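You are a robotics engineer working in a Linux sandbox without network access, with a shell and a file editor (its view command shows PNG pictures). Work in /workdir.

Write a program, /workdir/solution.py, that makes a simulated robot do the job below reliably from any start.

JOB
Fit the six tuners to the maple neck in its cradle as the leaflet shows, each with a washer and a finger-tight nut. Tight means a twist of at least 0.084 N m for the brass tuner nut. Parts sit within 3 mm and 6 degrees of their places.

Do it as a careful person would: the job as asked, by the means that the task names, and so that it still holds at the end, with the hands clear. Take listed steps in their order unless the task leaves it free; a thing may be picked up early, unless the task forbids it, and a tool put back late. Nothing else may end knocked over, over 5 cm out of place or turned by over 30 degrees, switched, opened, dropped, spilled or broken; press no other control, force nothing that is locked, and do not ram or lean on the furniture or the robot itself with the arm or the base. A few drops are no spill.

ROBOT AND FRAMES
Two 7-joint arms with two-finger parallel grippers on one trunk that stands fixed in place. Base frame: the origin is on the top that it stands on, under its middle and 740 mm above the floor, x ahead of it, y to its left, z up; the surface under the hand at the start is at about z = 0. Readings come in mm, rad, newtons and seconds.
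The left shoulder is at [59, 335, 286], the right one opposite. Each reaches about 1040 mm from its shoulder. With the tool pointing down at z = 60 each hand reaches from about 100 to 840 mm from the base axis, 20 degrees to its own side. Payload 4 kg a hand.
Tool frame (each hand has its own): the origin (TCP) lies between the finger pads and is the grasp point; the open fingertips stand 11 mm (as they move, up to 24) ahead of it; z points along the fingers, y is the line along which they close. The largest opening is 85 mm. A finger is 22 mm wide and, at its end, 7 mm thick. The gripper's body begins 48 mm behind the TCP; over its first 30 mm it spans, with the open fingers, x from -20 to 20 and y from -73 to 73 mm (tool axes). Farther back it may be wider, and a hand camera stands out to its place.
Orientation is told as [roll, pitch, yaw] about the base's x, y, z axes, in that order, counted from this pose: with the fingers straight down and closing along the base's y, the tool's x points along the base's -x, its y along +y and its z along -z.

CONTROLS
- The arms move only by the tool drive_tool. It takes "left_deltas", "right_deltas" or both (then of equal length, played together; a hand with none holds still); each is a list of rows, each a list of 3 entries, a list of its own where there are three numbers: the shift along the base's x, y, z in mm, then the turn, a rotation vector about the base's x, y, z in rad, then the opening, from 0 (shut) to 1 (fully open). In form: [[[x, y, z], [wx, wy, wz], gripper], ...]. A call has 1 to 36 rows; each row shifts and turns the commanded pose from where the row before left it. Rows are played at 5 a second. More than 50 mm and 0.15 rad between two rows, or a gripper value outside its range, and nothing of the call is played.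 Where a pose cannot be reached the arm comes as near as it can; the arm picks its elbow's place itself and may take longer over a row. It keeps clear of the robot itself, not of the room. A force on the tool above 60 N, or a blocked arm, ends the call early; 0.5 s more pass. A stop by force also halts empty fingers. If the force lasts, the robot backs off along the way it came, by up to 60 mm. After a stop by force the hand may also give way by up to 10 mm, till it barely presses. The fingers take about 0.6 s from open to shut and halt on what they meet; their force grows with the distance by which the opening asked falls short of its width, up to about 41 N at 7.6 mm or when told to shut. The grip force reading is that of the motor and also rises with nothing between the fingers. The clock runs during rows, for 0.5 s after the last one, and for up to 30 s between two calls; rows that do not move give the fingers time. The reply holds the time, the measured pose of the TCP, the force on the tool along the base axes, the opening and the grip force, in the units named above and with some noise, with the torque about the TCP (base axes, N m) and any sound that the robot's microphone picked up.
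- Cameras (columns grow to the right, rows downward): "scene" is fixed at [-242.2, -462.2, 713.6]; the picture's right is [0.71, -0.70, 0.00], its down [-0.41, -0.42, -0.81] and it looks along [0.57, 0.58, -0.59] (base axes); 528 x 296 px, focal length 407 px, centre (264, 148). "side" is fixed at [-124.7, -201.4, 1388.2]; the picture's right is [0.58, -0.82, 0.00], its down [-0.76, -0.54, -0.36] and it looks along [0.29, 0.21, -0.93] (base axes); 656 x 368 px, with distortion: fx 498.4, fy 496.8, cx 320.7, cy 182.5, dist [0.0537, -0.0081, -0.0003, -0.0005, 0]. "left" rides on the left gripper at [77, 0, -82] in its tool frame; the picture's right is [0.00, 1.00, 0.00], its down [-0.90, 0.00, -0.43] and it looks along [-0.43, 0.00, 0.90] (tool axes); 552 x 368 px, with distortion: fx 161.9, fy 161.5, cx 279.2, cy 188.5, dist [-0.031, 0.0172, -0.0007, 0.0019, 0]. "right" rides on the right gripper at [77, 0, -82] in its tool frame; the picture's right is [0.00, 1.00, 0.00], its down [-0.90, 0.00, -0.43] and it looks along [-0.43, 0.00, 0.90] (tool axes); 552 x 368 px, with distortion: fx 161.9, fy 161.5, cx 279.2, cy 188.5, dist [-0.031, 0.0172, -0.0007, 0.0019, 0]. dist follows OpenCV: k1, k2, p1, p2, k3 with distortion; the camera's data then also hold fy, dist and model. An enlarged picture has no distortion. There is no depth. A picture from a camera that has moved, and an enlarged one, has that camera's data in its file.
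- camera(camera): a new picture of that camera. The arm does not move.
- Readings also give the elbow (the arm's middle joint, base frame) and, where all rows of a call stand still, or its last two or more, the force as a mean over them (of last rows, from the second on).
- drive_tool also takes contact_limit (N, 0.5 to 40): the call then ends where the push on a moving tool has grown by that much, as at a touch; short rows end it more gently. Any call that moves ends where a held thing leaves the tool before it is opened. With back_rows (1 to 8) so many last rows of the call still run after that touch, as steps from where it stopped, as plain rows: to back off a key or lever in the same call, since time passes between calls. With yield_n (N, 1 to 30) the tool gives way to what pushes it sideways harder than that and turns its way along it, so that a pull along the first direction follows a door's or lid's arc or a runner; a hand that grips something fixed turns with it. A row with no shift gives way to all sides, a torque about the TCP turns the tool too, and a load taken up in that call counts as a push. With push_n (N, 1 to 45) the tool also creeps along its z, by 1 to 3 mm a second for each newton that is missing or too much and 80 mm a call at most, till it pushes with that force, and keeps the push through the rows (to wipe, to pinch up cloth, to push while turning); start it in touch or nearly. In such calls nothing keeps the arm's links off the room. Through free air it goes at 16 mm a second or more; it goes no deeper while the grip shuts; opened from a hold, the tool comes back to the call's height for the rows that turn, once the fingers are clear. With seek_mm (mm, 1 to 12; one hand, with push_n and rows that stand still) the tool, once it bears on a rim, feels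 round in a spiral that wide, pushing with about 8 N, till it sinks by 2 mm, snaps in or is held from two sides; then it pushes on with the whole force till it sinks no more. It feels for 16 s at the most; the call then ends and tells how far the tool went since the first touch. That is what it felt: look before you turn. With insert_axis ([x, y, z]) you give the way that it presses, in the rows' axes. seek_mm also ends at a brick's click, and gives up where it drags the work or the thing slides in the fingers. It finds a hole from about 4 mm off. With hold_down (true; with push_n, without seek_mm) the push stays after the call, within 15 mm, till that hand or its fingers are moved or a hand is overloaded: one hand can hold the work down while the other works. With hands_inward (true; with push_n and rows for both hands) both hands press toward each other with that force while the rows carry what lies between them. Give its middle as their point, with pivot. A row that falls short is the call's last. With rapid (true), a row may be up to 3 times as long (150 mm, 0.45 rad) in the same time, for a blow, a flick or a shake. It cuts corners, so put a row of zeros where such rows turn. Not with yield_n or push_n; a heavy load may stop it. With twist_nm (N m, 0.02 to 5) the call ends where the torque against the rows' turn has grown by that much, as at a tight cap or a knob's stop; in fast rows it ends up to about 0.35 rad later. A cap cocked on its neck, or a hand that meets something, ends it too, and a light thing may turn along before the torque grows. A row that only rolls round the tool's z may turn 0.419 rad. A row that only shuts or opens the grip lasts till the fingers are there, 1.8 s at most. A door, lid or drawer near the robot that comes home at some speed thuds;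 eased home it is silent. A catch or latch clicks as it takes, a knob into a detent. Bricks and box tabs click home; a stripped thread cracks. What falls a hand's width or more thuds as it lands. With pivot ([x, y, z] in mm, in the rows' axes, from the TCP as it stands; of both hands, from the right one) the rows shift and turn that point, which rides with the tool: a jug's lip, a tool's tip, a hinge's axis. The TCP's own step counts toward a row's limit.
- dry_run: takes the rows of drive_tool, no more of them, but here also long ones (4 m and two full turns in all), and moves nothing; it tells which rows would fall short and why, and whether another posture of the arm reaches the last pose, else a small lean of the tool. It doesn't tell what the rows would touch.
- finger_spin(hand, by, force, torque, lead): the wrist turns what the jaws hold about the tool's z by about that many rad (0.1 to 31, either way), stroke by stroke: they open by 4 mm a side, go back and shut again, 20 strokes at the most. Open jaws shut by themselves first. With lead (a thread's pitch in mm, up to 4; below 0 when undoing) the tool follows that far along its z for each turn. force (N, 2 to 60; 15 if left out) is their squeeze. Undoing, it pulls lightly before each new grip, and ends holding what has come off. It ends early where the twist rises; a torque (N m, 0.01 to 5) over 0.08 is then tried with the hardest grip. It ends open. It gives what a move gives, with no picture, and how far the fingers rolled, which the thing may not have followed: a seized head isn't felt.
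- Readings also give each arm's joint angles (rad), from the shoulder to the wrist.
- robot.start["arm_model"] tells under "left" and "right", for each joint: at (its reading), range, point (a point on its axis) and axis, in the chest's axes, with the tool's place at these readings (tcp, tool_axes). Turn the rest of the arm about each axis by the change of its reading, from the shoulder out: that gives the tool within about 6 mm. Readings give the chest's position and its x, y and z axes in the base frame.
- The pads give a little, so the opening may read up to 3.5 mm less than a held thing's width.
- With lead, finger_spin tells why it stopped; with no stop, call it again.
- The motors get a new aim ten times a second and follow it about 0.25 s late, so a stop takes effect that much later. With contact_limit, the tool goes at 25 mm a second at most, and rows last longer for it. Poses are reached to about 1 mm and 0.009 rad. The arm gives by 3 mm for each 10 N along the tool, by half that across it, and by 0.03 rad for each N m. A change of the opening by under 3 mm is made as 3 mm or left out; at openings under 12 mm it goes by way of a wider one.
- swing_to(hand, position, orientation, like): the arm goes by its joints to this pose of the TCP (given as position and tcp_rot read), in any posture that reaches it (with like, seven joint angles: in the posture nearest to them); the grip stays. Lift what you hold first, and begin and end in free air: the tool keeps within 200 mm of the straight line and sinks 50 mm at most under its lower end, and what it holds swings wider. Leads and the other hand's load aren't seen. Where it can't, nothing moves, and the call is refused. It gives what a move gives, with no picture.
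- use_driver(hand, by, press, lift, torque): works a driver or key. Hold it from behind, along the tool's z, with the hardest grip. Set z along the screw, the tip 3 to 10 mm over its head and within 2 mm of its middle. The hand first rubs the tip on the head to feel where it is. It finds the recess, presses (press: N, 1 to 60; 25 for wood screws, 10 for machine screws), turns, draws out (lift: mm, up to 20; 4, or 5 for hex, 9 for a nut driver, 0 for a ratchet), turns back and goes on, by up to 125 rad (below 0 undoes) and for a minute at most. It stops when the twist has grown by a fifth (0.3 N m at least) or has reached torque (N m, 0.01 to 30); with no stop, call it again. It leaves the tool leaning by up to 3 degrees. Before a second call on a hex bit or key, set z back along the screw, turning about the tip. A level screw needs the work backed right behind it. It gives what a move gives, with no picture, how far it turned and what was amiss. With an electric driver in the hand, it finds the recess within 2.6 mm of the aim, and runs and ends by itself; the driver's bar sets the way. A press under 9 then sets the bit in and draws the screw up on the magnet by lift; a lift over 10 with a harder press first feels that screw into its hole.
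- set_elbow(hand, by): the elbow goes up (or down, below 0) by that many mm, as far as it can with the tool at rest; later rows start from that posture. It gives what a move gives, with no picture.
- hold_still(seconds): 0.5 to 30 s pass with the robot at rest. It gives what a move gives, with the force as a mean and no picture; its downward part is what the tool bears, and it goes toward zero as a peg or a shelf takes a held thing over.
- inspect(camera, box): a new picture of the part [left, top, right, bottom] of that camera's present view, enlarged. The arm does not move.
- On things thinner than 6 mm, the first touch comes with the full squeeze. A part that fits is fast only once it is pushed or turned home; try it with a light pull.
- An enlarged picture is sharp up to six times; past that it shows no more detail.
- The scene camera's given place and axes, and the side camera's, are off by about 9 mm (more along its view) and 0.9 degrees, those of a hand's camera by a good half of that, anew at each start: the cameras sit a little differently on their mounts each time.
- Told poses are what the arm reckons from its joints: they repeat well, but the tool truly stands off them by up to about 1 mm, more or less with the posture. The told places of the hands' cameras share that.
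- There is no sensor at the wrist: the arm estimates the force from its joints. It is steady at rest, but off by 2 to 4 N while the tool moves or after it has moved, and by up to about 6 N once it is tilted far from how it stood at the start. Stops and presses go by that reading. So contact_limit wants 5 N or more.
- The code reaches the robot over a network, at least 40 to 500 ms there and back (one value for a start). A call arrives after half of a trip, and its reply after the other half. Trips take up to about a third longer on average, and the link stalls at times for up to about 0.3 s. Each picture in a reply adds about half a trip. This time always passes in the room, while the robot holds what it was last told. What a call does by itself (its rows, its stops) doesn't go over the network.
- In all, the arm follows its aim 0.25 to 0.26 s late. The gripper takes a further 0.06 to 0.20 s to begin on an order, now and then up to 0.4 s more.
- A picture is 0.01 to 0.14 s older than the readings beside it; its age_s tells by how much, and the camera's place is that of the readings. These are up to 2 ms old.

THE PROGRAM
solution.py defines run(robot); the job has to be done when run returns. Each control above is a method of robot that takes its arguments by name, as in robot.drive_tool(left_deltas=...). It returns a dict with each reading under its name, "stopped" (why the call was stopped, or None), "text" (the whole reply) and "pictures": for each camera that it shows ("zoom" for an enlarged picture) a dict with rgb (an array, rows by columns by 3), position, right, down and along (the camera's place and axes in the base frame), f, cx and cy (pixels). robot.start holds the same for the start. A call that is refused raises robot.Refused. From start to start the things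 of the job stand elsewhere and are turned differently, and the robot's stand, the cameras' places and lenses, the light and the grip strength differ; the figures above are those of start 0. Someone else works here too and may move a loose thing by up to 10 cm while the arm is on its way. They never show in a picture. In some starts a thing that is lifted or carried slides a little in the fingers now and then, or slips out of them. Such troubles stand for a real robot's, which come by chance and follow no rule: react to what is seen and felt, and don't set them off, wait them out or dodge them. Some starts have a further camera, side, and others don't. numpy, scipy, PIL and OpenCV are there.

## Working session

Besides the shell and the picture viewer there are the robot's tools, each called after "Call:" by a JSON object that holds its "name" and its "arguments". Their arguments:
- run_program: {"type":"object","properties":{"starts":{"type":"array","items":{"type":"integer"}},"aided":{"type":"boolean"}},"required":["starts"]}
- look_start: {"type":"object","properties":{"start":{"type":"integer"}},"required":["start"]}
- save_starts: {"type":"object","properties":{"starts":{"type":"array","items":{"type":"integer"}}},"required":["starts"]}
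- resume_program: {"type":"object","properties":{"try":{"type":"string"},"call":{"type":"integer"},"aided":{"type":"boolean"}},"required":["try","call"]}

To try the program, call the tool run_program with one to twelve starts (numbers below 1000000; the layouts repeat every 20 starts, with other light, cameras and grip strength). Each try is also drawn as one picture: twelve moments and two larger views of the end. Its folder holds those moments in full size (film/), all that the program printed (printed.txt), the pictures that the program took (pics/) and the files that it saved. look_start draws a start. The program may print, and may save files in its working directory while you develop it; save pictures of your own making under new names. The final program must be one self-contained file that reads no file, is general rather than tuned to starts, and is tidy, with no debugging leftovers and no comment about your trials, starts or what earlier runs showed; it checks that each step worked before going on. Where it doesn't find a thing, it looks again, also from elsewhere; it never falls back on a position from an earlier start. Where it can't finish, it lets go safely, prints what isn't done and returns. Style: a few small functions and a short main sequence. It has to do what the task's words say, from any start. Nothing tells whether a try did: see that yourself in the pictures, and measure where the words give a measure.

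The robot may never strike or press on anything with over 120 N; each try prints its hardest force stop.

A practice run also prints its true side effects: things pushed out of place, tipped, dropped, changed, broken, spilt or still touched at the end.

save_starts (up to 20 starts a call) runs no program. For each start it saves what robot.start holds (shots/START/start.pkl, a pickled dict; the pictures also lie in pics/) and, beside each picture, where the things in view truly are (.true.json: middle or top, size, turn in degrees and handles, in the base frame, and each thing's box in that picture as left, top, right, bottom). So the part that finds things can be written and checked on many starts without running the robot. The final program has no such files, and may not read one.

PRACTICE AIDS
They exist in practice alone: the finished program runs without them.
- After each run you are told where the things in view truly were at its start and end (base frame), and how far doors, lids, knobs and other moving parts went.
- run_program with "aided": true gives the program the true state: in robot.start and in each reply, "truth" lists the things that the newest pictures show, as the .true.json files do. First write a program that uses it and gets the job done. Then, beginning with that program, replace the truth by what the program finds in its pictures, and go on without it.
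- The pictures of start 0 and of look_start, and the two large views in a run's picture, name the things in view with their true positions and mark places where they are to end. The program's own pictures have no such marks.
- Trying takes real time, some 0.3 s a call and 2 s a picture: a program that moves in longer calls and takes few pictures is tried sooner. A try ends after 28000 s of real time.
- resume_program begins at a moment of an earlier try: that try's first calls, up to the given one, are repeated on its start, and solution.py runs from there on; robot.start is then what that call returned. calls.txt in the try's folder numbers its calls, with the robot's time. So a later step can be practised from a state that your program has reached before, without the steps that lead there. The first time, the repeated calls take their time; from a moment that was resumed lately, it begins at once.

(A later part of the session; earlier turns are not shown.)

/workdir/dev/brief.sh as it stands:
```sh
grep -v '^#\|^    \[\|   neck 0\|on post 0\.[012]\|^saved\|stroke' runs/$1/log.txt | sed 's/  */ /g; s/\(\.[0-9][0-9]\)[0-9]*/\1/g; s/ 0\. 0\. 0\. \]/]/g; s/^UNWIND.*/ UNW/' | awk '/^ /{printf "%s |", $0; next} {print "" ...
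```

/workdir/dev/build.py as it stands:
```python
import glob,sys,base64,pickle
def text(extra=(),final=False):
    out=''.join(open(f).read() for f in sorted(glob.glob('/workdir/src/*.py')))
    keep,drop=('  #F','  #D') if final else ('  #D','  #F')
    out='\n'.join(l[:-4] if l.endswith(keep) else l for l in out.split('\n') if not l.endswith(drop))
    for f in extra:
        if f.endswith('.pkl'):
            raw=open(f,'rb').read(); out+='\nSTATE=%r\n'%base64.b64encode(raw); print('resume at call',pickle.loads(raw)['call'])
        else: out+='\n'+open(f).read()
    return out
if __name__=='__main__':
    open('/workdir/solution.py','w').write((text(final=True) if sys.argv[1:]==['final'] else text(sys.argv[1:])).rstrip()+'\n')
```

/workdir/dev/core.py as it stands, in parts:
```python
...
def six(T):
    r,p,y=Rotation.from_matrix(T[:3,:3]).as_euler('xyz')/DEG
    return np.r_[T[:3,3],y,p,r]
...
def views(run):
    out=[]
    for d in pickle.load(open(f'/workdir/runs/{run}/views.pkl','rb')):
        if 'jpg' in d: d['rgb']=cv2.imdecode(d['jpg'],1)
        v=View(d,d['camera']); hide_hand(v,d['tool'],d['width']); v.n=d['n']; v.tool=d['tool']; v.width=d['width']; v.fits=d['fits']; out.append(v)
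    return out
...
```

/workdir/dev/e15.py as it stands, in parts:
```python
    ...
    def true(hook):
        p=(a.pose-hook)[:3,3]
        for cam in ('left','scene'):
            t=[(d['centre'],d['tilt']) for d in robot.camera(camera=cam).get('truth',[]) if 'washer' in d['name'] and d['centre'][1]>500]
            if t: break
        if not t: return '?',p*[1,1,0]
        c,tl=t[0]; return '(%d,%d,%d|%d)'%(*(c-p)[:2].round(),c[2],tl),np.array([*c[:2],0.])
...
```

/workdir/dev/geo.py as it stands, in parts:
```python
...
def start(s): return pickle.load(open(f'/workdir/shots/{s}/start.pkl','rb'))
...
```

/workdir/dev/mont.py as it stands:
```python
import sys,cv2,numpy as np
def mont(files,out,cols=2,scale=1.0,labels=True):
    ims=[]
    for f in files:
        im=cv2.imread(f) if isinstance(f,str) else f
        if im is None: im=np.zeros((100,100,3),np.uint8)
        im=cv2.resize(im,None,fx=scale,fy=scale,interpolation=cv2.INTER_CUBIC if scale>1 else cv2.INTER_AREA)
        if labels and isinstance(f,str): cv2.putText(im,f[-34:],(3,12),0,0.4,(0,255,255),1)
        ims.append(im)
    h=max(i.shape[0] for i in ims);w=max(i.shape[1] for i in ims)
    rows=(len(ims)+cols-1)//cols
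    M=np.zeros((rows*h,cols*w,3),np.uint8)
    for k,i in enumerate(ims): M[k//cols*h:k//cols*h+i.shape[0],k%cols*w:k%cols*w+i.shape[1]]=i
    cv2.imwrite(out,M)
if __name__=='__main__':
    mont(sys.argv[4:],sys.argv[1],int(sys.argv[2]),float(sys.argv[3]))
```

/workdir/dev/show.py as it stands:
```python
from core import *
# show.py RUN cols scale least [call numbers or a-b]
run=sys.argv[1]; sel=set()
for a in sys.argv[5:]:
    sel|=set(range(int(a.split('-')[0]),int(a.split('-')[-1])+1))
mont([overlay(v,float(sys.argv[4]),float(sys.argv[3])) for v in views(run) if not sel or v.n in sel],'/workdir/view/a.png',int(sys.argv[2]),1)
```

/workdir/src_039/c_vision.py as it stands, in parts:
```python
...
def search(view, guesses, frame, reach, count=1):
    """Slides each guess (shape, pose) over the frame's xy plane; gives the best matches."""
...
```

View /workdir/view/a.png

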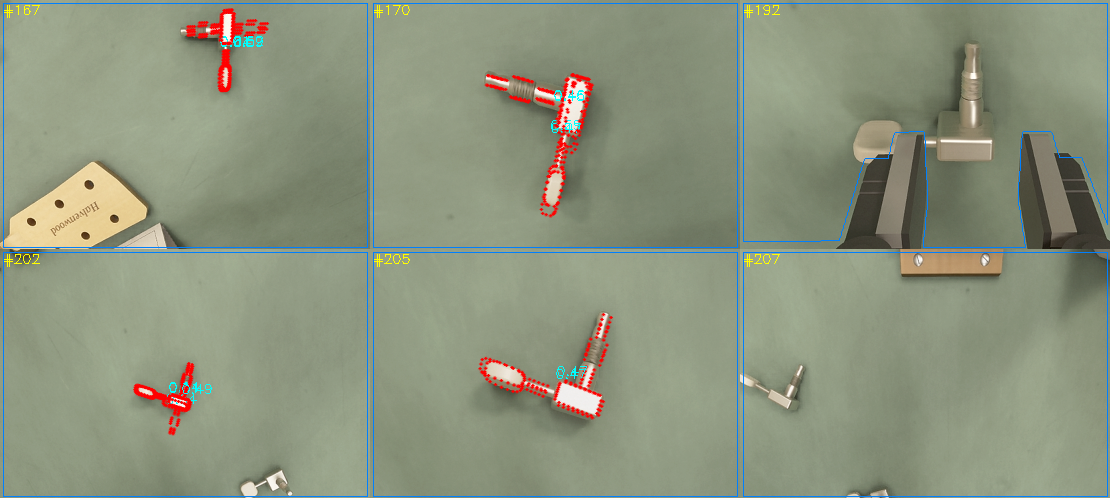

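```bash
cd /workdir/dev; cat core.py | cut -c1-220; python3 - <<'E'
import pickle
C=pickle.load(open('/workdir/runs/043_start9/calls.pkl','rb'))
for n in (167,170,205):
    for d in C[n-1][2].get('truth',[]):
        if 'side tuner' in d['name'] and abs(d['centre'][0]-377)<20: print(n,str(d)[:600])
E
python3 show.py 043_start9 2 1 0.42 170 205 && echo ok
```

```text
import sys; sys.path.insert(0,'/workdir/dev')
import build as _b, pickle, json, glob, time
exec(compile(_b.text(),'solution','exec'),globals())
from mont import mont
np.set_printoptions(precision=2,suppress=True,linewidth=170)
def six(T):
    r,p,y=Rotation.from_matrix(T[:3,:3]).as_euler('xyz')/DEG
    return np.r_[T[:3,3],y,p,r]
def rgb(view): return np.clip(np.exp(view.image)-20,0,255).astype('u1')
def draw(view,sights,scale=1.5,text='',gamma=.8):
    im=(255*(rgb(view)[...,::-1]/255)**gamma).astype('u1')
    im=cv2.resize(im,None,fx=scale,fy=scale,interpolation=cv2.INTER_CUBIC)
    for s in sights:
        px=view.pixels(s.pose,s.shape(view.eye(s.pose)))[:,0]
        for u in px:
            if abs(u).max()<3000: cv2.circle(im,tuple(int(a) for a in ((u+.5)*scale-.5)*16),16,(0,0,255),-1,cv2.LINE_AA,4)
        u=px.mean(0)*scale
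        if abs(u).max()<3000: cv2.putText(im,'%.2f'%s.score,(int(u[0]),int(u[1])),0,.45,(255,255,0),1)
    cv2.putText(im,text,(3,14),0,.45,(0,255,255),1)
    return im
def views(run):
    out=[]
    for d in pickle.load(open(f'/workdir/runs/{run}/views.pkl','rb')):
        if 'jpg' in d: d['rgb']=cv2.imdecode(d['jpg'],1)
        v=View(d,d['camera']); hide_hand(v,d['tool'],d['width']); v.n=d['n']; v.tool=d['tool']; v.width=d['width']; v.fits=d['fits']; out.append(v)
    return out
def overlay(v,least=.3,scale=1.):
    S=[Sighting(s,p,(lambda e:lambda eye:e)(e)) for s,p,e,name,st in v.fits if s>least]
    im=draw(v,S,scale,'#%d'%v.n)
    c=cv2.findContours(cv2.resize(v.free,None,fx=scale,fy=scale,interpolation=0),cv2.RETR_LIST,cv2.CHAIN_APPROX_SIMPLE)[0]; cv2.drawContours(im,c,-1,(255,128,0),1)
    return im
def tsix(T): return six(T@FLIP)
167 {'name': 'treble side tuner', 'centre': [377.0, 462.0, 13.0], 'size': [26.0, 53.0, 44.0], 'yaw': -108.0, 'tilt': 90, 'foot_top_z': [0.0, 26.0]}
170 {'name': 'treble side tuner', 'centre': [377.0, 462.0, 13.0], 'size': [26.0, 53.0, 44.0], 'yaw': -108.0, 'tilt': 90, 'foot_top_z': [0.0, 26.0]}
205 {'name': 'treble side tuner', 'centre': [377.0, 462.0, 11.0], 'size': [26.0, 53.0, 44.0], 'yaw': -122.0, 'tilt': 100, 'foot_top_z': [-6.0, 27.0]}
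ok
```

View /workdir/view/a.png

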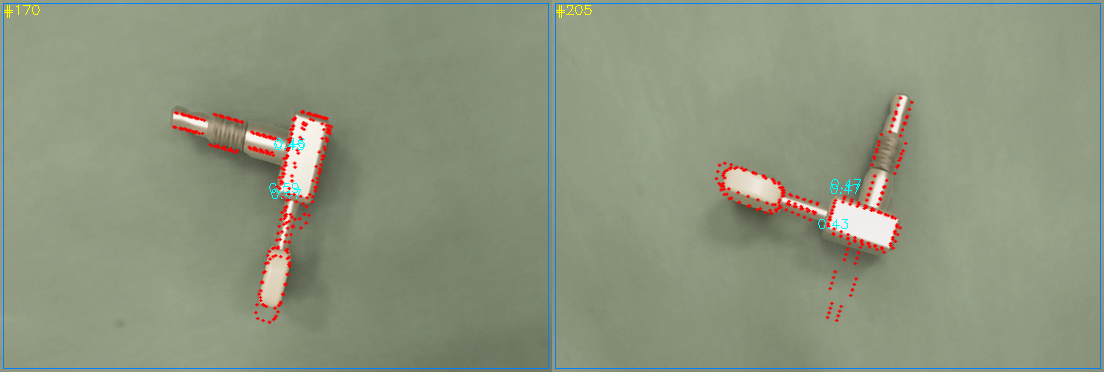

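```bash
cd /workdir/dev; cat > t33.py <<'E'
from core import *
V={v.n:v for v in views('043_start9')}
for n in (167,170,202,205):
    print(n,V[n].focal,V[n].camera[:3,3])
    for s,p,e,name,st in sorted(V[n].fits,key=lambda f:-f[0])[:5]: print('   %.2f'%s,name,six(p),'from',six(st))
E
python3 t33.py | cut -c1-170
```

```text
167 369.0 [417.29 420.21 280.71]
   0.64 fallen_shape [371.07 494.15   8.57 -28.37   3.86 102.74] from [371.03 493.99  10.55 -30.     0.   100.  ]
   0.61 fallen_shape [373.44 491.89  23.15 -30.65   6.38 107.92] from [373.63 490.09  25.55 -30.     0.   100.  ]
   0.59 fallen_shape [365.62 479.95  11.34 -27.9   -0.58 -95.56] from [ 364.06  482.71   10.55  -30.      0.   -100.  ]
   0.52 fallen_shape [366.04 478.73  20.82 -27.74   4.46 -94.29] from [ 365.36  480.11   25.55  -30.      0.   -100.  ]
   0.43 fallen_shape [370.06 491.34  12.4  152.33  -5.66 -88.94] from [371.47 491.24  12.77 150.    -6.5  -90.  ]
170 537.6 [376.98 475.77 190.77]
   0.59 fallen_shape [371.42 489.73  15.45 -26.95  -6.05  83.62] from [372.57 490.03  12.77 -30.    -6.5   90.  ]
   0.47 fallen_shape [373.44 490.69  26.06 -29.91  -2.77  97.03] from [373.07 491.28  25.55 -30.     0.   100.  ]
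   0.46 fallen_shape [ 371.5   490.92    8.68 -120.42  -89.61 -177.74] from [371.64 490.48   8.8    0.   -90.    60.  ]
   0.45 fallen_shape [372.55 490.02  20.36  44.94 -89.38  16.34] from [373.04 489.78  23.8    0.   -90.    60.  ]
   0.41 fallen_shape [365.96 479.97  23.36 -28.6    3.19 -95.37] from [ 366.    479.7    25.55  -30.      0.   -100.  ]
202 370.6 [357.81 462.79 280.41]
   0.71 fallen_shape [374.39 490.66  10.48 -33.27  -1.14 105.13] from [375.71 490.72  10.55 -36.    -0.   100.  ]
   0.64 fallen_shape [373.43 489.05  20.79 -33.65  -3.15 100.32] from [374.41 489.42  25.55 -36.    -0.   100.  ]
   0.54 fallen_shape [367.41 477.48   9.44 -30.84  -6.71 -95.21] from [ 367.83  477.58   10.55  -30.      0.   -100.  ]
   0.49 fallen_shape [372.67 488.48   7.84 134.85 -87.   -76.26] from [373.17 490.16   8.8    0.   -90.    60.  ]
   0.45 fallen_shape [372.48 487.53  22.5  153.19 -86.82 -94.97] from [371.87 488.86  23.8    0.   -90.    60.  ]
205 528.1 [377.76 471.44 190.15]
   0.47 fallen_shape [375.16 490.11  15.09 -37.06  -5.3  107.26] from [375.34 489.97  15.7  -37.17  -3.82 107.04]
   0.47 fallen_shape [374.74 489.36  18.85 -34.74  -4.83  96.5 ] from [375.36 490.07  25.55 -36.    -0.   100.  ]
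   0.43 fallen_shape [367.6  477.38   9.74 -30.76  -8.53 -99.94] from [ 366.78  477.92   10.55  -30.      0.   -100.  ]
   0.40 fallen_shape [366.68 477.7   22.12 -30.77   1.6  -99.07] from [ 366.78  477.92   25.55  -30.      0.   -100.  ]
   0.40 fallen_shape [372.86 489.15   9.19  35.6  -89.4   24.09] from [372.43 489.41   8.8    0.   -90.    60.  ]<sys>:0: UserWarning: Gimbal lock detected. Setting third angle to zero since it is not possible to uniquely determine all angles.
```

```bash
cd /workdir; for s in 16 6 0; do echo "=== $s"; sh dev/brief.sh 043_start$s 700 | awk '/^neck|^washer|^stray|^Set|^Not/' | awk 'f||/^neck/{f=1;print}' | tail -n +2 | cut -c1-620 | head -12; done
```

```text
=== 16
Setback: a part slipped out of the fingers.
neck 0.89 [369.06 541.55 15.31 -0.61 0. 0. ] [-0.4 -0.07 0.1 -0.19 0. 0. ] grips [ -0. -21. 3.4 -90. -0. 0. ] [ -0. -440. 14.89 -90. -0. 0. ] | nest 0.76 [0.15 0.07 0.25 0.04 0. 0. ] | neck near 0.91 [ 0.04 0.97 -0.41 0.05 0. 0. ] | widths 73.3 53.1 | in hand 0.88 [-0.35 -0.38 -0.24 0. 0.1 -0.07] | down [ 0.39 0.32 43.66 -0.42 0.1 0.05] | in hand 0.87 [ 0.04 -0.02 0.09 -0.05 0.11 -0.02] | down [ 0.49 0.1 20.65 -0.35 0.21 0.02] | in hand 0.89 [ 0.04 0.03 -0.01 0.01 0.09 0.03] | down [ 0.39 0.24 0.18 -0.23 0.3 0.17] | set 0.77 [ 0.59 0.14 0.61 -0.33 -0.39 0.14] | again 0.84 0.82 [-1.24 2.48 0. 0.05 0. 0. ] |
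washer left [180. -12.] [135.26 555.58 45.51 0. ] 220 385.8 pick 0.79 [-0.21 -0.68 0. 0.64] | width 16.0 [-0.74 -0.32 -0.95] |
Setback: dropped on purpose at [ 99. -254. 92.]. UNW | UNW | UNW | UNW | UNW | UNW | UNW | UNW | UNW | UNW | UNW | UNW | UNW | UNW | UNW | UNW | UNW | UNW | UNW | UNW | UNW | UNW | UNW | UNW | UNW |
Setback: a part is lost.
Not done: the washers, the nuts, tightening the nuts
=== 6
washer left [180. 12.] [233.82 305.96 45.35 150. ] 193 325.0 pick 0.76 [ 0.21 -0.84 0. -1.15] | width 16.0 [-0.46 0.49 0.13] |
Setback: dropped on purpose at [ 24. -72. 92.]. hunt 0.88 [267.01 294.07 41.68 39.63 0. 0. ] 0.85 [266.5 293.73 41.9 19.75 0. 0. ] |
stray [ 10. -51.] [266.5 293.73 41.9 ] [([267.0, 293.0, 40.0], 0)] hook left [75. 14. 14.] 22 27 [256.99 397.73 39.95] | flat 0.65 [-0.01 -0.74 1.6 ] | dragged 3.8 [-0.28 -0.16 0. ] [0.1, -2.1, 5.3] | flat 0.79 [-1.82 -0.41 1.6 ] | UNW | hook right [-120. 14. -14.] 6 7 [232.99 405.16 39.95] | flat 0.58 [-0.54 0.76 1.6 ] | dragged 3.5 [0.76 0.38 0. ] [3.0, 0.1, 2.9] | flat 0.49 [-2.23 -1.17 1.6 ] | hook right [-75. 14. 14.] 2 2 [216.99 408.99 39.95] | flat 0.68 [-0.3 -0.14 1.6 ] | corner 0.63 inside 13.0 aside 0.8 [1.51 3.21 0.] | dragged 3.5 [0.2 0.12 0. ] [3.1, 0.3, 1.3] | flat 0.79 [-0.32 -0.68 1.6 ] | corner 0
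Setback: a washer is not where it was. UNW | hunt 0.78 [221.16 421.72 15.92 29.54 0. 0. ] 0.75 [220.87 421.93 11.91 29.97 0. 0. ] |
stray [-36. 77.] [220.87 421.93 11.91] [([221.0, 423.0, 9.0], 0)]
Setback: a washer is out of reach. hunt 0.81 [221.37 424.16 15.22 29.58 0. 0. ] 0.77 [220.78 421.96 12.14 50.91 0. 0. ] |
stray [-36. 77.] [220.78 421.96 12.14] [([221.0, 423.0, 9.0], 0)]
Setback: a washer is out of reach. UNW | hunt 0.80 [220.66 424.58 16.54 10.37 0. 0. ] 0.81 [220.36 423.37 12. 50.25 0. 0. ] |
stray [-36. 79.] [220.36 423.37 12. ] [([221.0, 423.0, 9.0], 0)]
Setback: a washer is out of reach. UNW | hunt 0.74 [219.68 423.63 3.55 9.82 0. 0. ] 0.78 [220.91 422.09 12.16 30.19 0. 0. ] |
stray [-36. 77.] [220.91 422.09 12.16] [([221.0, 423.0, 9.0], 0)]
Setback: a washer is out of reach. hunt 0.81 [221.13 424.29 15.77 29.74 0. 0. ] 0.76 [220.83 422.34 12.11 0.16 0. 0. ] |
=== 0
washer right [180. -0.] [183.84 256.2 45.29 0. ] 205 409.5 pick 0.78 [-0.99 -1.2 0. -0.71] | width 15.9 [ 0.59 0.21 -0.76] |
Setback: dropped on purpose at [ 34. -152. 92.]. hunt 0.93 [267.62 114.27 1.56 30.04 0. 0. ] 0.87 [267.94 113.57 4.01 -0.34 0. 0. ] |
stray [ 61. -182.] [267.94 113.57 4.01] [([269.0, 113.0, 1.0], 180)] table 0.88 [-121.7 730.39 0. -44.46 0. 0. ] | hook left [90. 14. 14.] 95 130 [ 74.3 577.57 0. ] | flat 0.83 [ 0.65 -0.07 1.6 ] | dragged 4.6 [ 235.51 -373.72 0. ] [1.2, 1.3, 2.5] | flat 0.86 [-1.08 2.24 1.6 ] | hook left [135. 14. 14.] 93 110 [-41.7 650.1 0. ] | flat 0.86 [ 0.35 -0.01 1.6 ] | dragged 4.5 [ 353.8 -443.05 0. ] [1.2, 2.8, 5.3] | flat 0.87 [-0.55 0.2 1.6 ] | hook left [120. 14. 25.] 91 110 [-33.7 643.24 0. ] | flat 0.84 [-0.24 -0.12 1.6 ] | dragged 4.2 [ 320.09 -194.06 0. ] [-0.8, -1.4, 10.9] | flat 0.87 [0.63 2.88 1.6 ] | hook left
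washer left [180. -0.] [286.07 -75.4 21.6 -2.74] 365 701.3 pick 0.72 [ 0.03 0.23 0. -0.45] | width 15.2 [-0.93 -0.16 -0.76] | in hand 0.76 [-0.95 0.16 -0.05] | short 0.3 |
washer right [180. -0.] [183.84 256.2 45.29 0. ] 386 760.7 pick 0.74 [-0.24 -1.67 0. -0.27] | width 15.5 [ 0.24 -0.17 -1.16] | in hand 0.81 [-0.55 0.12 0.02] | short 1.6 | washer on post 0.63 [-0.25 -0.47 0.12 -3.2 ] |
washer left [180. 12.] [227.84 256.33 45.29 120. ] 408 812.7 pick 0.80 [-0.04 -1.33 0. -1.01] | width 15.9 [ 0.7 -0.29 -0.54] | in hand 0.76 [-0.51 0.4 -0.05] | short 0.6 | washer on post 0.62 [ 0.54 0.2 -0.27 1.72] |
washer right [180. -0.] [183.73 298.2 45.29 0. ] 427 850.5 pick 0.79 [-0.46 -0.92 0. 0.63] | width 15.9 [ 0.3 -0.3 0.34] |
Setback: dropped on purpose at [ 46. -137. 92.]. hunt 0.90 [262.87 102.82 3.94 29.89 0. 0. ] 0.89 [263.47 102.4 4.46 0.15 0. 0. ] |
stray [ 57. -193.] [263.47 102.4 4.46] [([264.0, 102.0, 1.0], 0)] table 0.88 [-121.91 729.88 0. -44.48 0. 0. ] | hook left [105. 14. 25.] 118 132 [-53.91 662.4 0. ] | flat 0.80 [1.25 0.26 1.6 ] | dragged 4.3 [ 369.39 -239.84 0. ] [0.5, 0.4, 2.9] | flat 0.05 [-1.03 -0.96 1.6 ] |
Setback: a washer is not where it was. hunt 0.67 [341.45 70.86 -0.31 39.66 0. 0. ] | UNW | UNW | UNW | UNW | UNW | UNW | UNW | UNW | UNW | UNW | UNW | hunt 0.74 [266.11 275.4 3.04 9.93 0. 0. ] 0.74 [265.15 275.57 3.62 -1.09 0. 0. ] |
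stray [ 59. -20.] [265.15 275.57 3.62] [([266.0, 276.0, 1.0], 180)] table 0.82 [-121.44 731.18 0. -44.35 0. 0. ] |
Setback: a washer is out of reach. UNW | UNW | UNW | hunt 0.66 [265.74 274.69 2.2 9.96 0. 0. ] 0.73 [265.27 275.81 3.38 40.74 0. 0. ] |
```

```bash
cd /workdir; for f in e6 e7 e8 e10 e11 e12 e14 e15; do echo "--- $f"; head -c 1300 dev/$f.py | cut -c1-190; done
```

```text
--- e6
def main(robot):
    global VERBOSE
    b=restore(robot); arm=b.left
    for a in b.arms: a.park()
    kind=WASHERS; ring=pegs(b,kind)[5]; grip=tool((0,0,-4.5),np.pi,-4*DEG,16)
    held=take_ring(arm,kind,ring,grip)
    spot=pose(300,640,1.6)
    arm.travel(moved(spot@inv(held),UP*4)); arm.grip(24); arm.move(moved(arm.aim,UP*22))
    save(b,'flat')
    for push,opening in((0,13),(0,0),(5,13),(5,0),(12,13),(12,0)):
        g=tool((0,0,-1.6),np.pi,0,16)
        arm.opening=24; arm.travel(moved(spot@g,UP*22))
        s=find(arm.view(spot[:3,3],70),kind.shape,[spot],12,ON_MAT); spot=pose(*s.pose[:2,3],1.6)
        arm.move(moved(spot@g,UP*5)); short=arm.feel(moved(spot@g,UP*-4),5)
        z0=arm.pose[2,3]-24
        if push:
            arm.drive([arm.aim]*3,push_n=push); z1=arm.pose[2,3]-24; arm.opening=opening; arm.drive([arm.aim]*4,push_n=push)
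        else:
            arm.drive([moved(arm.aim,UP*-1.5)]); z1=arm.pose[2,3]-24; arm.grip(opening)
        w=arm.width,arm.reading('finger_force'),arm.reading('force')[2],round(arm.pose[2,3]-24,1)
        arm.aim=arm.pose
        r=arm.drive(straight(arm.aim,moved(arm.aim,UP*20),5))
        s2=find(arm.view(place(spot,(0,0,15)),70),kind.shape,[arm.pose@inv(g)],6,FREELY)
        print(push,opening,'see %.2f z %.1f %.1f'%(s.score,z0,z1),w,
--- e7
def main(robot):
    b=Bench(robot); arm=b.left
    for a in b.arms[::-1]: a.park(); a.calibrate()
    survey(b)
    rng=np.random.default_rng(int(b.nest[0,3]))
    spots=[]
    for t in list(b.loose):
        ch=plan(b,t.pose,SEATING_GRIPS,[moved(t.pose,UP*70)],[arm])
        if not ch or arm.polar(t.pose@ch[1])[0]<270: continue
        try:
            held=take_tuner(arm,t,ch[1])
            arm.move(moved(arm.aim,UP*rng.uniform(45,75)))
            a=rng.uniform(0,6.28); v=rng.uniform(3,14)
            arm.opening=40
            step=pose(v*np.cos(a),v*np.sin(a),6)
            p=arm.aim; path=[]
            ax=Rotation.from_rotvec(rng.normal(size=3)*[1,1,0]*.06).as_matrix()
            for i in range(5):
                p=step@p; p[:3,:3]=ax@p[:3,:3]; path.append(p)
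            rows=arm.rows(path)
            for r in rows[:2]: r[2]=0
            b.readings=robot.drive_tool(left_deltas=rows); arm.aim=arm.pose
            arm.opening=26
            arm.move(tool(moved(arm.aim,UP*20)[:3,3],yaw_of(arm.aim)))
            spots.append(t.pose[:3,3])
        except (Trouble,robot.Refused) as e: print(e); arm.aim=arm.pose
    save(b,'dropped')
    arm.opening=FULL
    for s in spots:
        look(arm,s+UP*7,200,240)
    r=robot.camera(camera='scene')
--- e8
def main(robot):
    b=restore(robot); arm=b.left
    kind=WASHERS; spot=pose(300,640,1.6)
    for tilt,opening,off in((0,15.4,0),(0,14.8,0),(25,15.2,8),(25,0,8),(42,15.2,7),(42,0,7),(57,15.2,4),(57,0,4)):
        t=tilt*DEG
        for h in (np.pi,2.4,1.6,-2.4,-1.6,.8):
            g=pose(yaw=h)@tool((-off,0,-1.6+11*np.sin(t)),0,t,16)
            if arm.reaches(spot@g): break
        else: print('no',tilt); continue
        arm.opening=24; arm.travel(moved(spot@g,UP*22))
        s=find(arm.view(spot[:3,3],70),kind.shape,[spot],12,ON_MAT); spot=pose(*s.pose[:2,3],1.6)
        arm.move(moved(spot@g,UP*5)); arm.feel(moved(spot@g,UP*-8),5)
        z=lambda: round((arm.pose-spot@g)[2,3],1)
        z0=z(); f0=arm.reading('force')[2]
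        arm.drive([moved(arm.aim,UP*-1.)]); z1=z(); arm.grip(opening)
        w=arm.width,arm.reading('finger_force'),f0,arm.reading('force')[2],z()
        arm.view(spot[:3,3],50)
        arm.aim=arm.pose; held=inv(arm.pose)@spot
        r=arm.drive(straight(arm.aim,moved(arm.aim,UP*20),5))
        v=arm.view(place(spot,(0,0,15)),70)
        s2=find(v,kind.shape,[arm.pose@held],6,FREELY); s3=find(v,kind.shape,[spot],8,ON_MAT)
        print(tilt,opening,h,'see %.2f z %.1f %.1f'%(s.score,z0,z1),*w,'lifted',arm.width,bool(r),'held %.2f mat %.2f'%(s2.score,s3
--- e10
def main(robot):
    global VERBOSE
    b=restore(robot); VERBOSE=False
    for a in b.arms: a.aim=a.pose; a.opening=max(a.width,12)
    a=b.right
    def truth():
        w=[d for d in b.readings['truth'] if 'washer' in d['name'] and d['centre'][1]>250]
        return [(d['centre'],d['tilt']) for d in w]
    N=b.neck; W=pose(248,327,N[2,3]+1.6)
    def see(W):
        v=a.view(W[:3,3],110); s=find(v,washer_shape,[W],16,np.array([3,3,0,0,0,0])); n=find(v,posts_shape,[N],4)
        print('see %.2f %.2f'%(s.score,n.score),place(inv(n.pose),s.pose[:3,3]),s.pose[:2,3],truth())
        return s.pose,n.pose
    H=0.
    def above(W,h=25): a.opening=40; a.travel(tool(W[:3,3]+UP*h,H,0,40))
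    def push(W,q,sink=3.,G=6.):
        p=W[:3,3]-UP*1.6; q=np.r_[q[:2],p[2]]; d=np.array([1.,0,0])
        a.opening=G; a.move(tool(p-20*d+UP*27,H,0,G)); a.grip(G); a.move(tool(p-20*d+UP*8,H,0,G))
        a.drive(straight(a.aim,tool(p-20*d-UP*sink,H,0,G),2)); print('  pressed',a.pose[:3,3]-tool(p,H,0,G)[:3,3],a.reading('force'),a.width)
        a.drive(straight(a.aim,tool(q-17*d-UP*sink,H,0,G),3)); print('  at',a.pose[:3,3]-tool(q,H,0,G)[:3,3],a.pose[:2,3],a.reading('force'))
        a.drive([moved(a.aim,-5*d),moved(a.aim,-5*d+UP*12)])
        W=pose(*q[:2],p[2]+1.6); above(W); return W
    W=pose(289
--- e11
def main(robot):
    b=Bench(robot)
    for step in (get_ready,fit_tuners,fit_neck):
        if not succeeds(step,b): print('Not done',step.__name__); return
        save(b,step.__name__)
    b.rack=find_again(b,'rack',rack_shape,b.rack,330)
    b.spares={kind:pegs(b,kind) for kind in (WASHERS,NUTS)}
    save(b,'rack')
    rng=np.random.default_rng(int(b.nest[0,3]*1000))
    for kind in (WASHERS,NUTS):
        for ring,hole in zip(b.spares[kind],HOLES):
            foot=foot_of(b.neck,hole)
            grips=[tool((0,0,-kind.depth),heading,tilt,kind.size) for heading in HEADINGS[::4] for tilt in TILTS]
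            try:
                arm,grip,goal=plan(b,ring,grips,[foot@pose(0,0,kind.release,heading) for heading in HEADINGS])
                held=take_ring(arm,kind,ring,grip)
                path=arm.way(arm.aim,moved(goal@inv(held),UP*(POST_TOP+13+kind.seat-kind.release)))[:36]
                rows=arm.rows(path); k=rng.integers(1,len(rows))
                for r in rows[k:]: r[2]=40/85
                b.readings=robot.drive_tool(**{arm.side+'_deltas':rows}); arm.opening=40; arm.aim=arm.pose
                print('drop',kind.name,k,len(rows),path[k][:3,3])
            except Trouble as t: print('Setback',t); let_go(b)
    b.spares={kind:[] for kind in (WASHERS,NUTS)}
    b.lef
--- e12
def main(robot):
    b=restore(robot); a=b.left
    for x in b.arms: x.aim=x.pose
    W=np.array([300,640,1.6]); H=np.pi
    def see(W):
        a.opening=30; a.travel(tool(W+UP*30,H,0,30))
        s=find(a.view(W,200),washer_shape,[pose(*W)],70,np.array([3,3,0,0,0,0])); W=s.pose[:3,3]
        a.move(tool(W+UP*30,H,0,30)); s=find(a.view(W,70),washer_shape,[pose(*W)],9,np.array([3,3,0,0,0,0]))
        return s.pose[:3,3]
    def hook(W,G,pitch,roll,corner,press,moves):
        R=pose(yaw=H,pitch=pitch*DEG,roll=roll*DEG)
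        g=pose(*W[:2],0)@R@pose(*-np.array(corner))@FLIP@pose(z=-fingertips(G))
        a.opening=G; a.move(moved(g,UP*25)); a.grip(G); a.move(moved(g,UP*7)); a.feel(moved(g,UP*-4),5)
        z=(a.pose-g)[2,3]; a.drive([moved(a.aim,UP*-press)]); z2=(a.pose-g)[2,3]; f=a.reading('force')[2]; p0=a.pose[:3,3]
        for m in moves: a.drive(straight(a.aim,moved(a.aim,pose(yaw=H)[:3,:3]@[*m,0]),5))
        f2=a.reading('force'); d=a.pose[:3,3]-p0; a.rise(25)
        N=see(W+d*[1,1,0]); T=pose(yaw=-H)[:3,:3]
        print(G,pitch,roll,moves,'z %.1f %.1f F %.1f'%(z,z2,f),f2,'hand',(T@d)[:2],'washer',(T@(N-W))[:2])
        return N
    W=see(W); print(W)
    # upright press-drag
    W=hook(W,0,0,0,(0,0,0),1,[(30,0)])
    W=hook(W,0,0,0,(0,0,0),1,[(0,-30)])
    # one finger
--- e14
def main(robot):
    b=restore(robot); a=b.left
    for x in b.arms: x.aim=x.pose
    W=np.array([300,640,0.]); H=np.pi*1.25
    a.opening=30; a.travel(tool(W+UP*30,np.pi,0,30))
    W=find(a.view(W,200),washer_shape,[pose(*W[:2],1.6)],70,np.array([3,3,0,0,0,0])).pose[:3,3]*[1,1,0]; home=W.copy()
    def true():
        t=[d['centre'] for d in b.readings.get('truth',[]) if 'washer' in d['name']]
        return min(t,key=lambda c:norm(np.subtract(c,W))) if t else None
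    for pitch,roll,press in ((13,13,2),(20,20,2),(30,26,2),(30,26,1),(8,8,2)):
        hook=pose(0,0,0,H,pitch*DEG,roll*DEG)@tool((-9.5,5*np.sign(roll),0),0,0,0)
        lean_=np.arctan2(-hook[1,2],-hook[0,2]); out=[]
        _,W=sight_flat(a,hook,W)
        for ang in (0,180,135,-45,90,-90):
            d=np.array([np.cos(lean_+ang*DEG),np.sin(lean_+ang*DEG),0]); route=np.linspace(W,W+24*d,7)
            a.grip(0); a.move(moved(hook,route[0]+UP*8)); short=a.feel(moved(hook,route[0]-UP*4),6)
            a.drive([moved(hook,p+UP*(short-4-press)) for p in route],contact_limit=15); F=a.reading('force'); end=np.r_[(a.pose-hook)[:2,3],0]
            a.rise(38)
            try: _,N=sight_flat(a,hook,end)
            except Trouble:
                N=find(a.view(end,200),washer_shape,[pose(*end[:2],1.6)],70,np.array([3,3,0,0
--- e15
def main(robot):
    b=restore(robot); a=b.left
    for x in b.arms: x.aim=x.pose
    W=np.array([300,640,0.])
    a.opening=30; a.travel(tool(W+UP*30,np.pi,0,30))
    W=find(a.view(W,200),washer_shape,[pose(*W[:2],1.6)],70,np.array([3,3,0,0,0,0])).pose[:3,3]*[1,1,0]
    def true(hook):
        p=(a.pose-hook)[:3,3]
        for cam in ('left','scene'):
            t=[(d['centre'],d['tilt']) for d in robot.camera(camera=cam).get('truth',[]) if 'washer' in d['name'] and d['centre'][1]>500]
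            if t: break
        if not t: return '?',p*[1,1,0]
        c,tl=t[0]; return '(%d,%d,%d|%d)'%(*(c-p)[:2].round(),c[2],tl),np.array([*c[:2],0.])
    stops=[np.array([*p,0.]) for p in ((300,800),(100,850),(-20,700),(250,720))]
    for k,(h,roll) in enumerate(((120,25),(120,25),(200,-25),(200,25),(120,25),(200,-25),(160,14),(160,-14))):
        hook=pose(0,0,0,h*DEG,14*DEG,roll*DEG)@tool((-9.5,5*np.sign(roll),0),0,0,0); out=[]
        _,W=sight_flat(a,hook,W); goal=stops[k%4]; route=np.linspace(W,goal,int(norm(goal-W)/8)+2)
        a.grip(0); a.move(moved(hook,route[0]+UP*8)); short=a.feel(moved(hook,route[0]-UP*4),6)
        for part in np.array_split(route,2):
            a.drive([moved(hook,p+UP*(short-6)) for p in part],contact_limit=15); out.append(true(hook)[0])
        a.drive([mo
```

```bash
cd /workdir; cat > dev/slips.py <<'E'
import re,glob,sys
import numpy as np
for pat in sys.argv[1:]:
  for f in sorted(glob.glob(f'/workdir/runs/{pat}_start*/log.txt'),key=lambda f:int(re.search(r'start(\d+)',f).group(1))):
    cur='';cnt={};ev=[];first=False
    for l in open(f):
        w=l.split()[0] if l.strip() else ''
        if w in('tuner','neck','washer','nut','restand','fetch') and not l.startswith(' '): cur=w;cnt[w]=cnt.get(w,0)+1;first=True
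        if 'in hand' in l:
            m=re.search(r'in hand ([\d.]+) \[(.*?)\]',l); v=np.array(m.group(2).split(),float)
            if first or cur=='neck':
                if abs(v[2])>2.2 or abs(v[:2]).max()>3 or (len(v)>3 and abs(v[3:]).max()>4.5) or float(m.group(1))<.35: ev.append(f'{cur}{cnt[cur]} slid {m.group(1)} {v.round().astype(int).tolist()}'.replace(', ',','))
            first=False
        if 'slipped out' in l: ev.append(f'{cur}{cnt.get(cur)} OUT')
    print(f.split('/')[3],''.join(f'{k[0]}{v}' for k,v in cnt.items()),'; '.join(ev))
E
python3 dev/slips.py 028 034 039 043 | cut -c1-230
```

```text
028_start0 t2 
028_start1 t7n1w6n6 
028_start2 t7n1w6n6 
028_start3 t2 tuner2 OUT
028_start4 t6n1w6n6 
028_start5 t6n1w6n6 
028_start6 t6n1w4 neck1 slid 0.80 [1,-1,-5,0,0,-1]; washer2 OUT
028_start7 t8n1w6n6 tuner1 slid 0.51 [0,1,-3,1,1,1]; tuner4 OUT; tuner7 OUT
028_start8  
028_start9 t8n1 tuner3 OUT; tuner6 slid 0.35 [-1,-4,0,-4,0,0]
028_start16 t1 
028_start17 t6n1w6n6 
034_start0 t7n1 
034_start3 t7r1n1 tuner5 OUT
034_start8 t6n1 
034_start9 t7n1 tuner4 slid 0.63 [0,-1,0,5,0,0]
034_start10 t6n1 
034_start11 t6 
034_start12 t8n1 tuner7 OUT
034_start13 t7n1 tuner4 OUT
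034_start14 t6n1 
034_start15 t7n1 
034_start16 t7n1 
034_start18 t6n1 tuner1 slid 0.62 [0,0,0,-5,0,0]
039_start3 t6n1w6n6 
039_start8 t6n1w6n6 
039_start10 t7n1w6n6 tuner1 slid 0.61 [-1,1,3,-1,4,1]
039_start11 t7n1w6n6 
039_start12 t6n1 neck1 slid 0.81 [-1,-1,-6,0,0,0]; neck1 slid 0.84 [-1,-1,-4,0,0,0]; neck1 slid 0.84 [-1,-1,-4,0,0,1]
039_start15 t6n1w6n6 
039_start19 t6n1w6n6 
043_start0 t6n1w5 
043_start1 t6n1w1 
043_start4 t6n1w2 
043_start6 t6n1w1 
043_start9 t6r1 tuner2 OUT; tuner3 slid 0.62 [0,0,1,-1,-1,8]; tuner6 OUT
043_start12 t7n1 tuner6 OUT; neck1 slid 0.22 [-2,-9,0,0,0,0]
043_start13 t7n1w4 
043_start16 t6n2w1 neck1 OUT
```

```bash
cd /workdir; for r in 024_start2 026_start2; do echo == $r; (cat runs/$r/log.txt 2>/dev/null || cat runs/$r/printed.txt) | grep -v '^#' | grep 'see\|no ' | cut -c1-220 | tail -9; done; echo; python3 - <<'E'
import json,glob
d=json.load(open('/workdir/shots/0/pics/'+sorted(x.split('/')[-1] for x in glob.glob('/workdir/shots/0/pics/*scene*.true.json'))[0]))
L=d if isinstance(d,list) else d.get('things',d)
print([ (t['name'],t.get('size')) for t in L][:40] if isinstance(L,list) else str(L)[:1500])
E
```

```text
== 024_start2
0 13 see 0.75 z 0.2 0.2 (12.9, 0.6, 10.0, np.float64(1.8)) lifted 12.9 None 0.12 [-3.18 -1.46  0.48 -0.32 -2.44  1.48]
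0 0 see 0.76 z 0.0 0.0 (0.0, 24.2, 9.1, np.float64(1.6)) lifted 0.0 stopped in row 4 (left hand): the held thing left the tool; the commanded pose is now the measured one 0.18 [ 5.47 -0.11 -0.08 -0.06 -0.28 -1.32]
5 13 see 0.75 z 0.2 0.1 (10.8, 0.5, 4.1, np.float64(2.0)) lifted 13.6 None 0.09 [-2.67 -1.06  0.18 -0.32 -0.48  0.7 ]
5 0 see 0.74 z 0.2 0.2 (0.0, 23.9, 4.8, np.float64(1.6)) lifted 0.0 stopped in row 3 (left hand): the held thing left the tool; the commanded pose is now the measured one 0.11 [ 4.96  1.79  0.67 -0.02 -1.3   1.53]
12 13 see 0.78 z 0.0 -0.1 (10.8, 2.7, 11.4, np.float64(1.7)) lifted 12.9 stopped in row 3 (left hand): the held thing left the tool; the commanded pose is now the measured one 0.79 [ 1.74 -0.01 -2.03  0.43 -0.99 -0.2 ]
12 0 see 0.74 z 0.1 0.1 (0.0, 23.6, 11.8, np.float64(1.6)) lifted 0.0 stopped in row 4 (left hand): the held thing left the tool; the commanded pose is now the measured one 0.21 [ 5.28 -0.25 -1.11 -0.58  2.42  0.36]
== 026_start2
0 15.4 3.141592653589793 see 0.79 z 0.1 0.1 16.1 0.6 1.6 3.7 0.4 lifted 15.6 False held 0.09 mat 0.73
0 14.8 3.141592653589793 see 0.75 z 0.3 0.3 15.2 0.1 1.9 5.7 1.0 lifted 14.7 False held 0.08 mat 0.72
25 15.2 3.141592653589793 see 0.57 z 0.0 0.0 14.7 0.0 2.8 4.8 0.3 lifted 14.7 False held 0.31 mat 0.56
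25 0 3.141592653589793 see 0.60 z 0.1 0.1 0.0 23.9 3.2 7.8 0.9 lifted 0.0 True held 0.00 mat 0.02
42 15.2 3.141592653589793 see 0.87 z 0.2 0.2 14.0 0.2 3.2 6.9 0.4 lifted 14.0 False held 0.77 mat 0.85
42 0 3.141592653589793 see 0.84 z 0.2 0.1 0.0 27.6 3.9 6.0 0.1 lifted 0.0 False held 0.01 mat 0.00
57 15.2 2.4 see 0.81 z 0.7 0.7 14.0 0.2 3.3 5.6 0.9 lifted 14.0 False held 0.50 mat 0.86
57 0 2.4 see 0.87 z 0.3 0.3 0.0 26.3 4.9 6.7 0.2 lifted 0.0 False held 0.00 mat 0.00

[('fretted maple neck', [619.0, 78.0, 30.0]), ('bass side tuner', [26.0, 53.0, 44.0]), ('tuner washer', [16.0, 16.0, 2.0]), ('bass side tuner', [26.0, 53.0, 44.0]), ('tuner washer', [16.0, 16.0, 2.0]), ('bass side tuner', [26.0, 53.0, 44.0]), ('tuner washer', [16.0, 16.0, 2.0]), ('treble side tuner', [26.0, 53.0, 44.0]), ('tuner washer', [16.0, 16.0, 2.0]), ('treble side tuner', [26.0, 53.0, 44.0]), ('tuner washer', [16.0, 16.0, 2.0]), ('treble side tuner', [26.0, 53.0, 44.0]), ('tuner washer', [16.0, 16.0, 2.0]), ('brass tuner nut', [13.0, 15.0, 6.0]), ('brass tuner nut', [13.0, 15.0, 6.0]), ('brass tuner nut', [13.0, 15.0, 6.0])]
```

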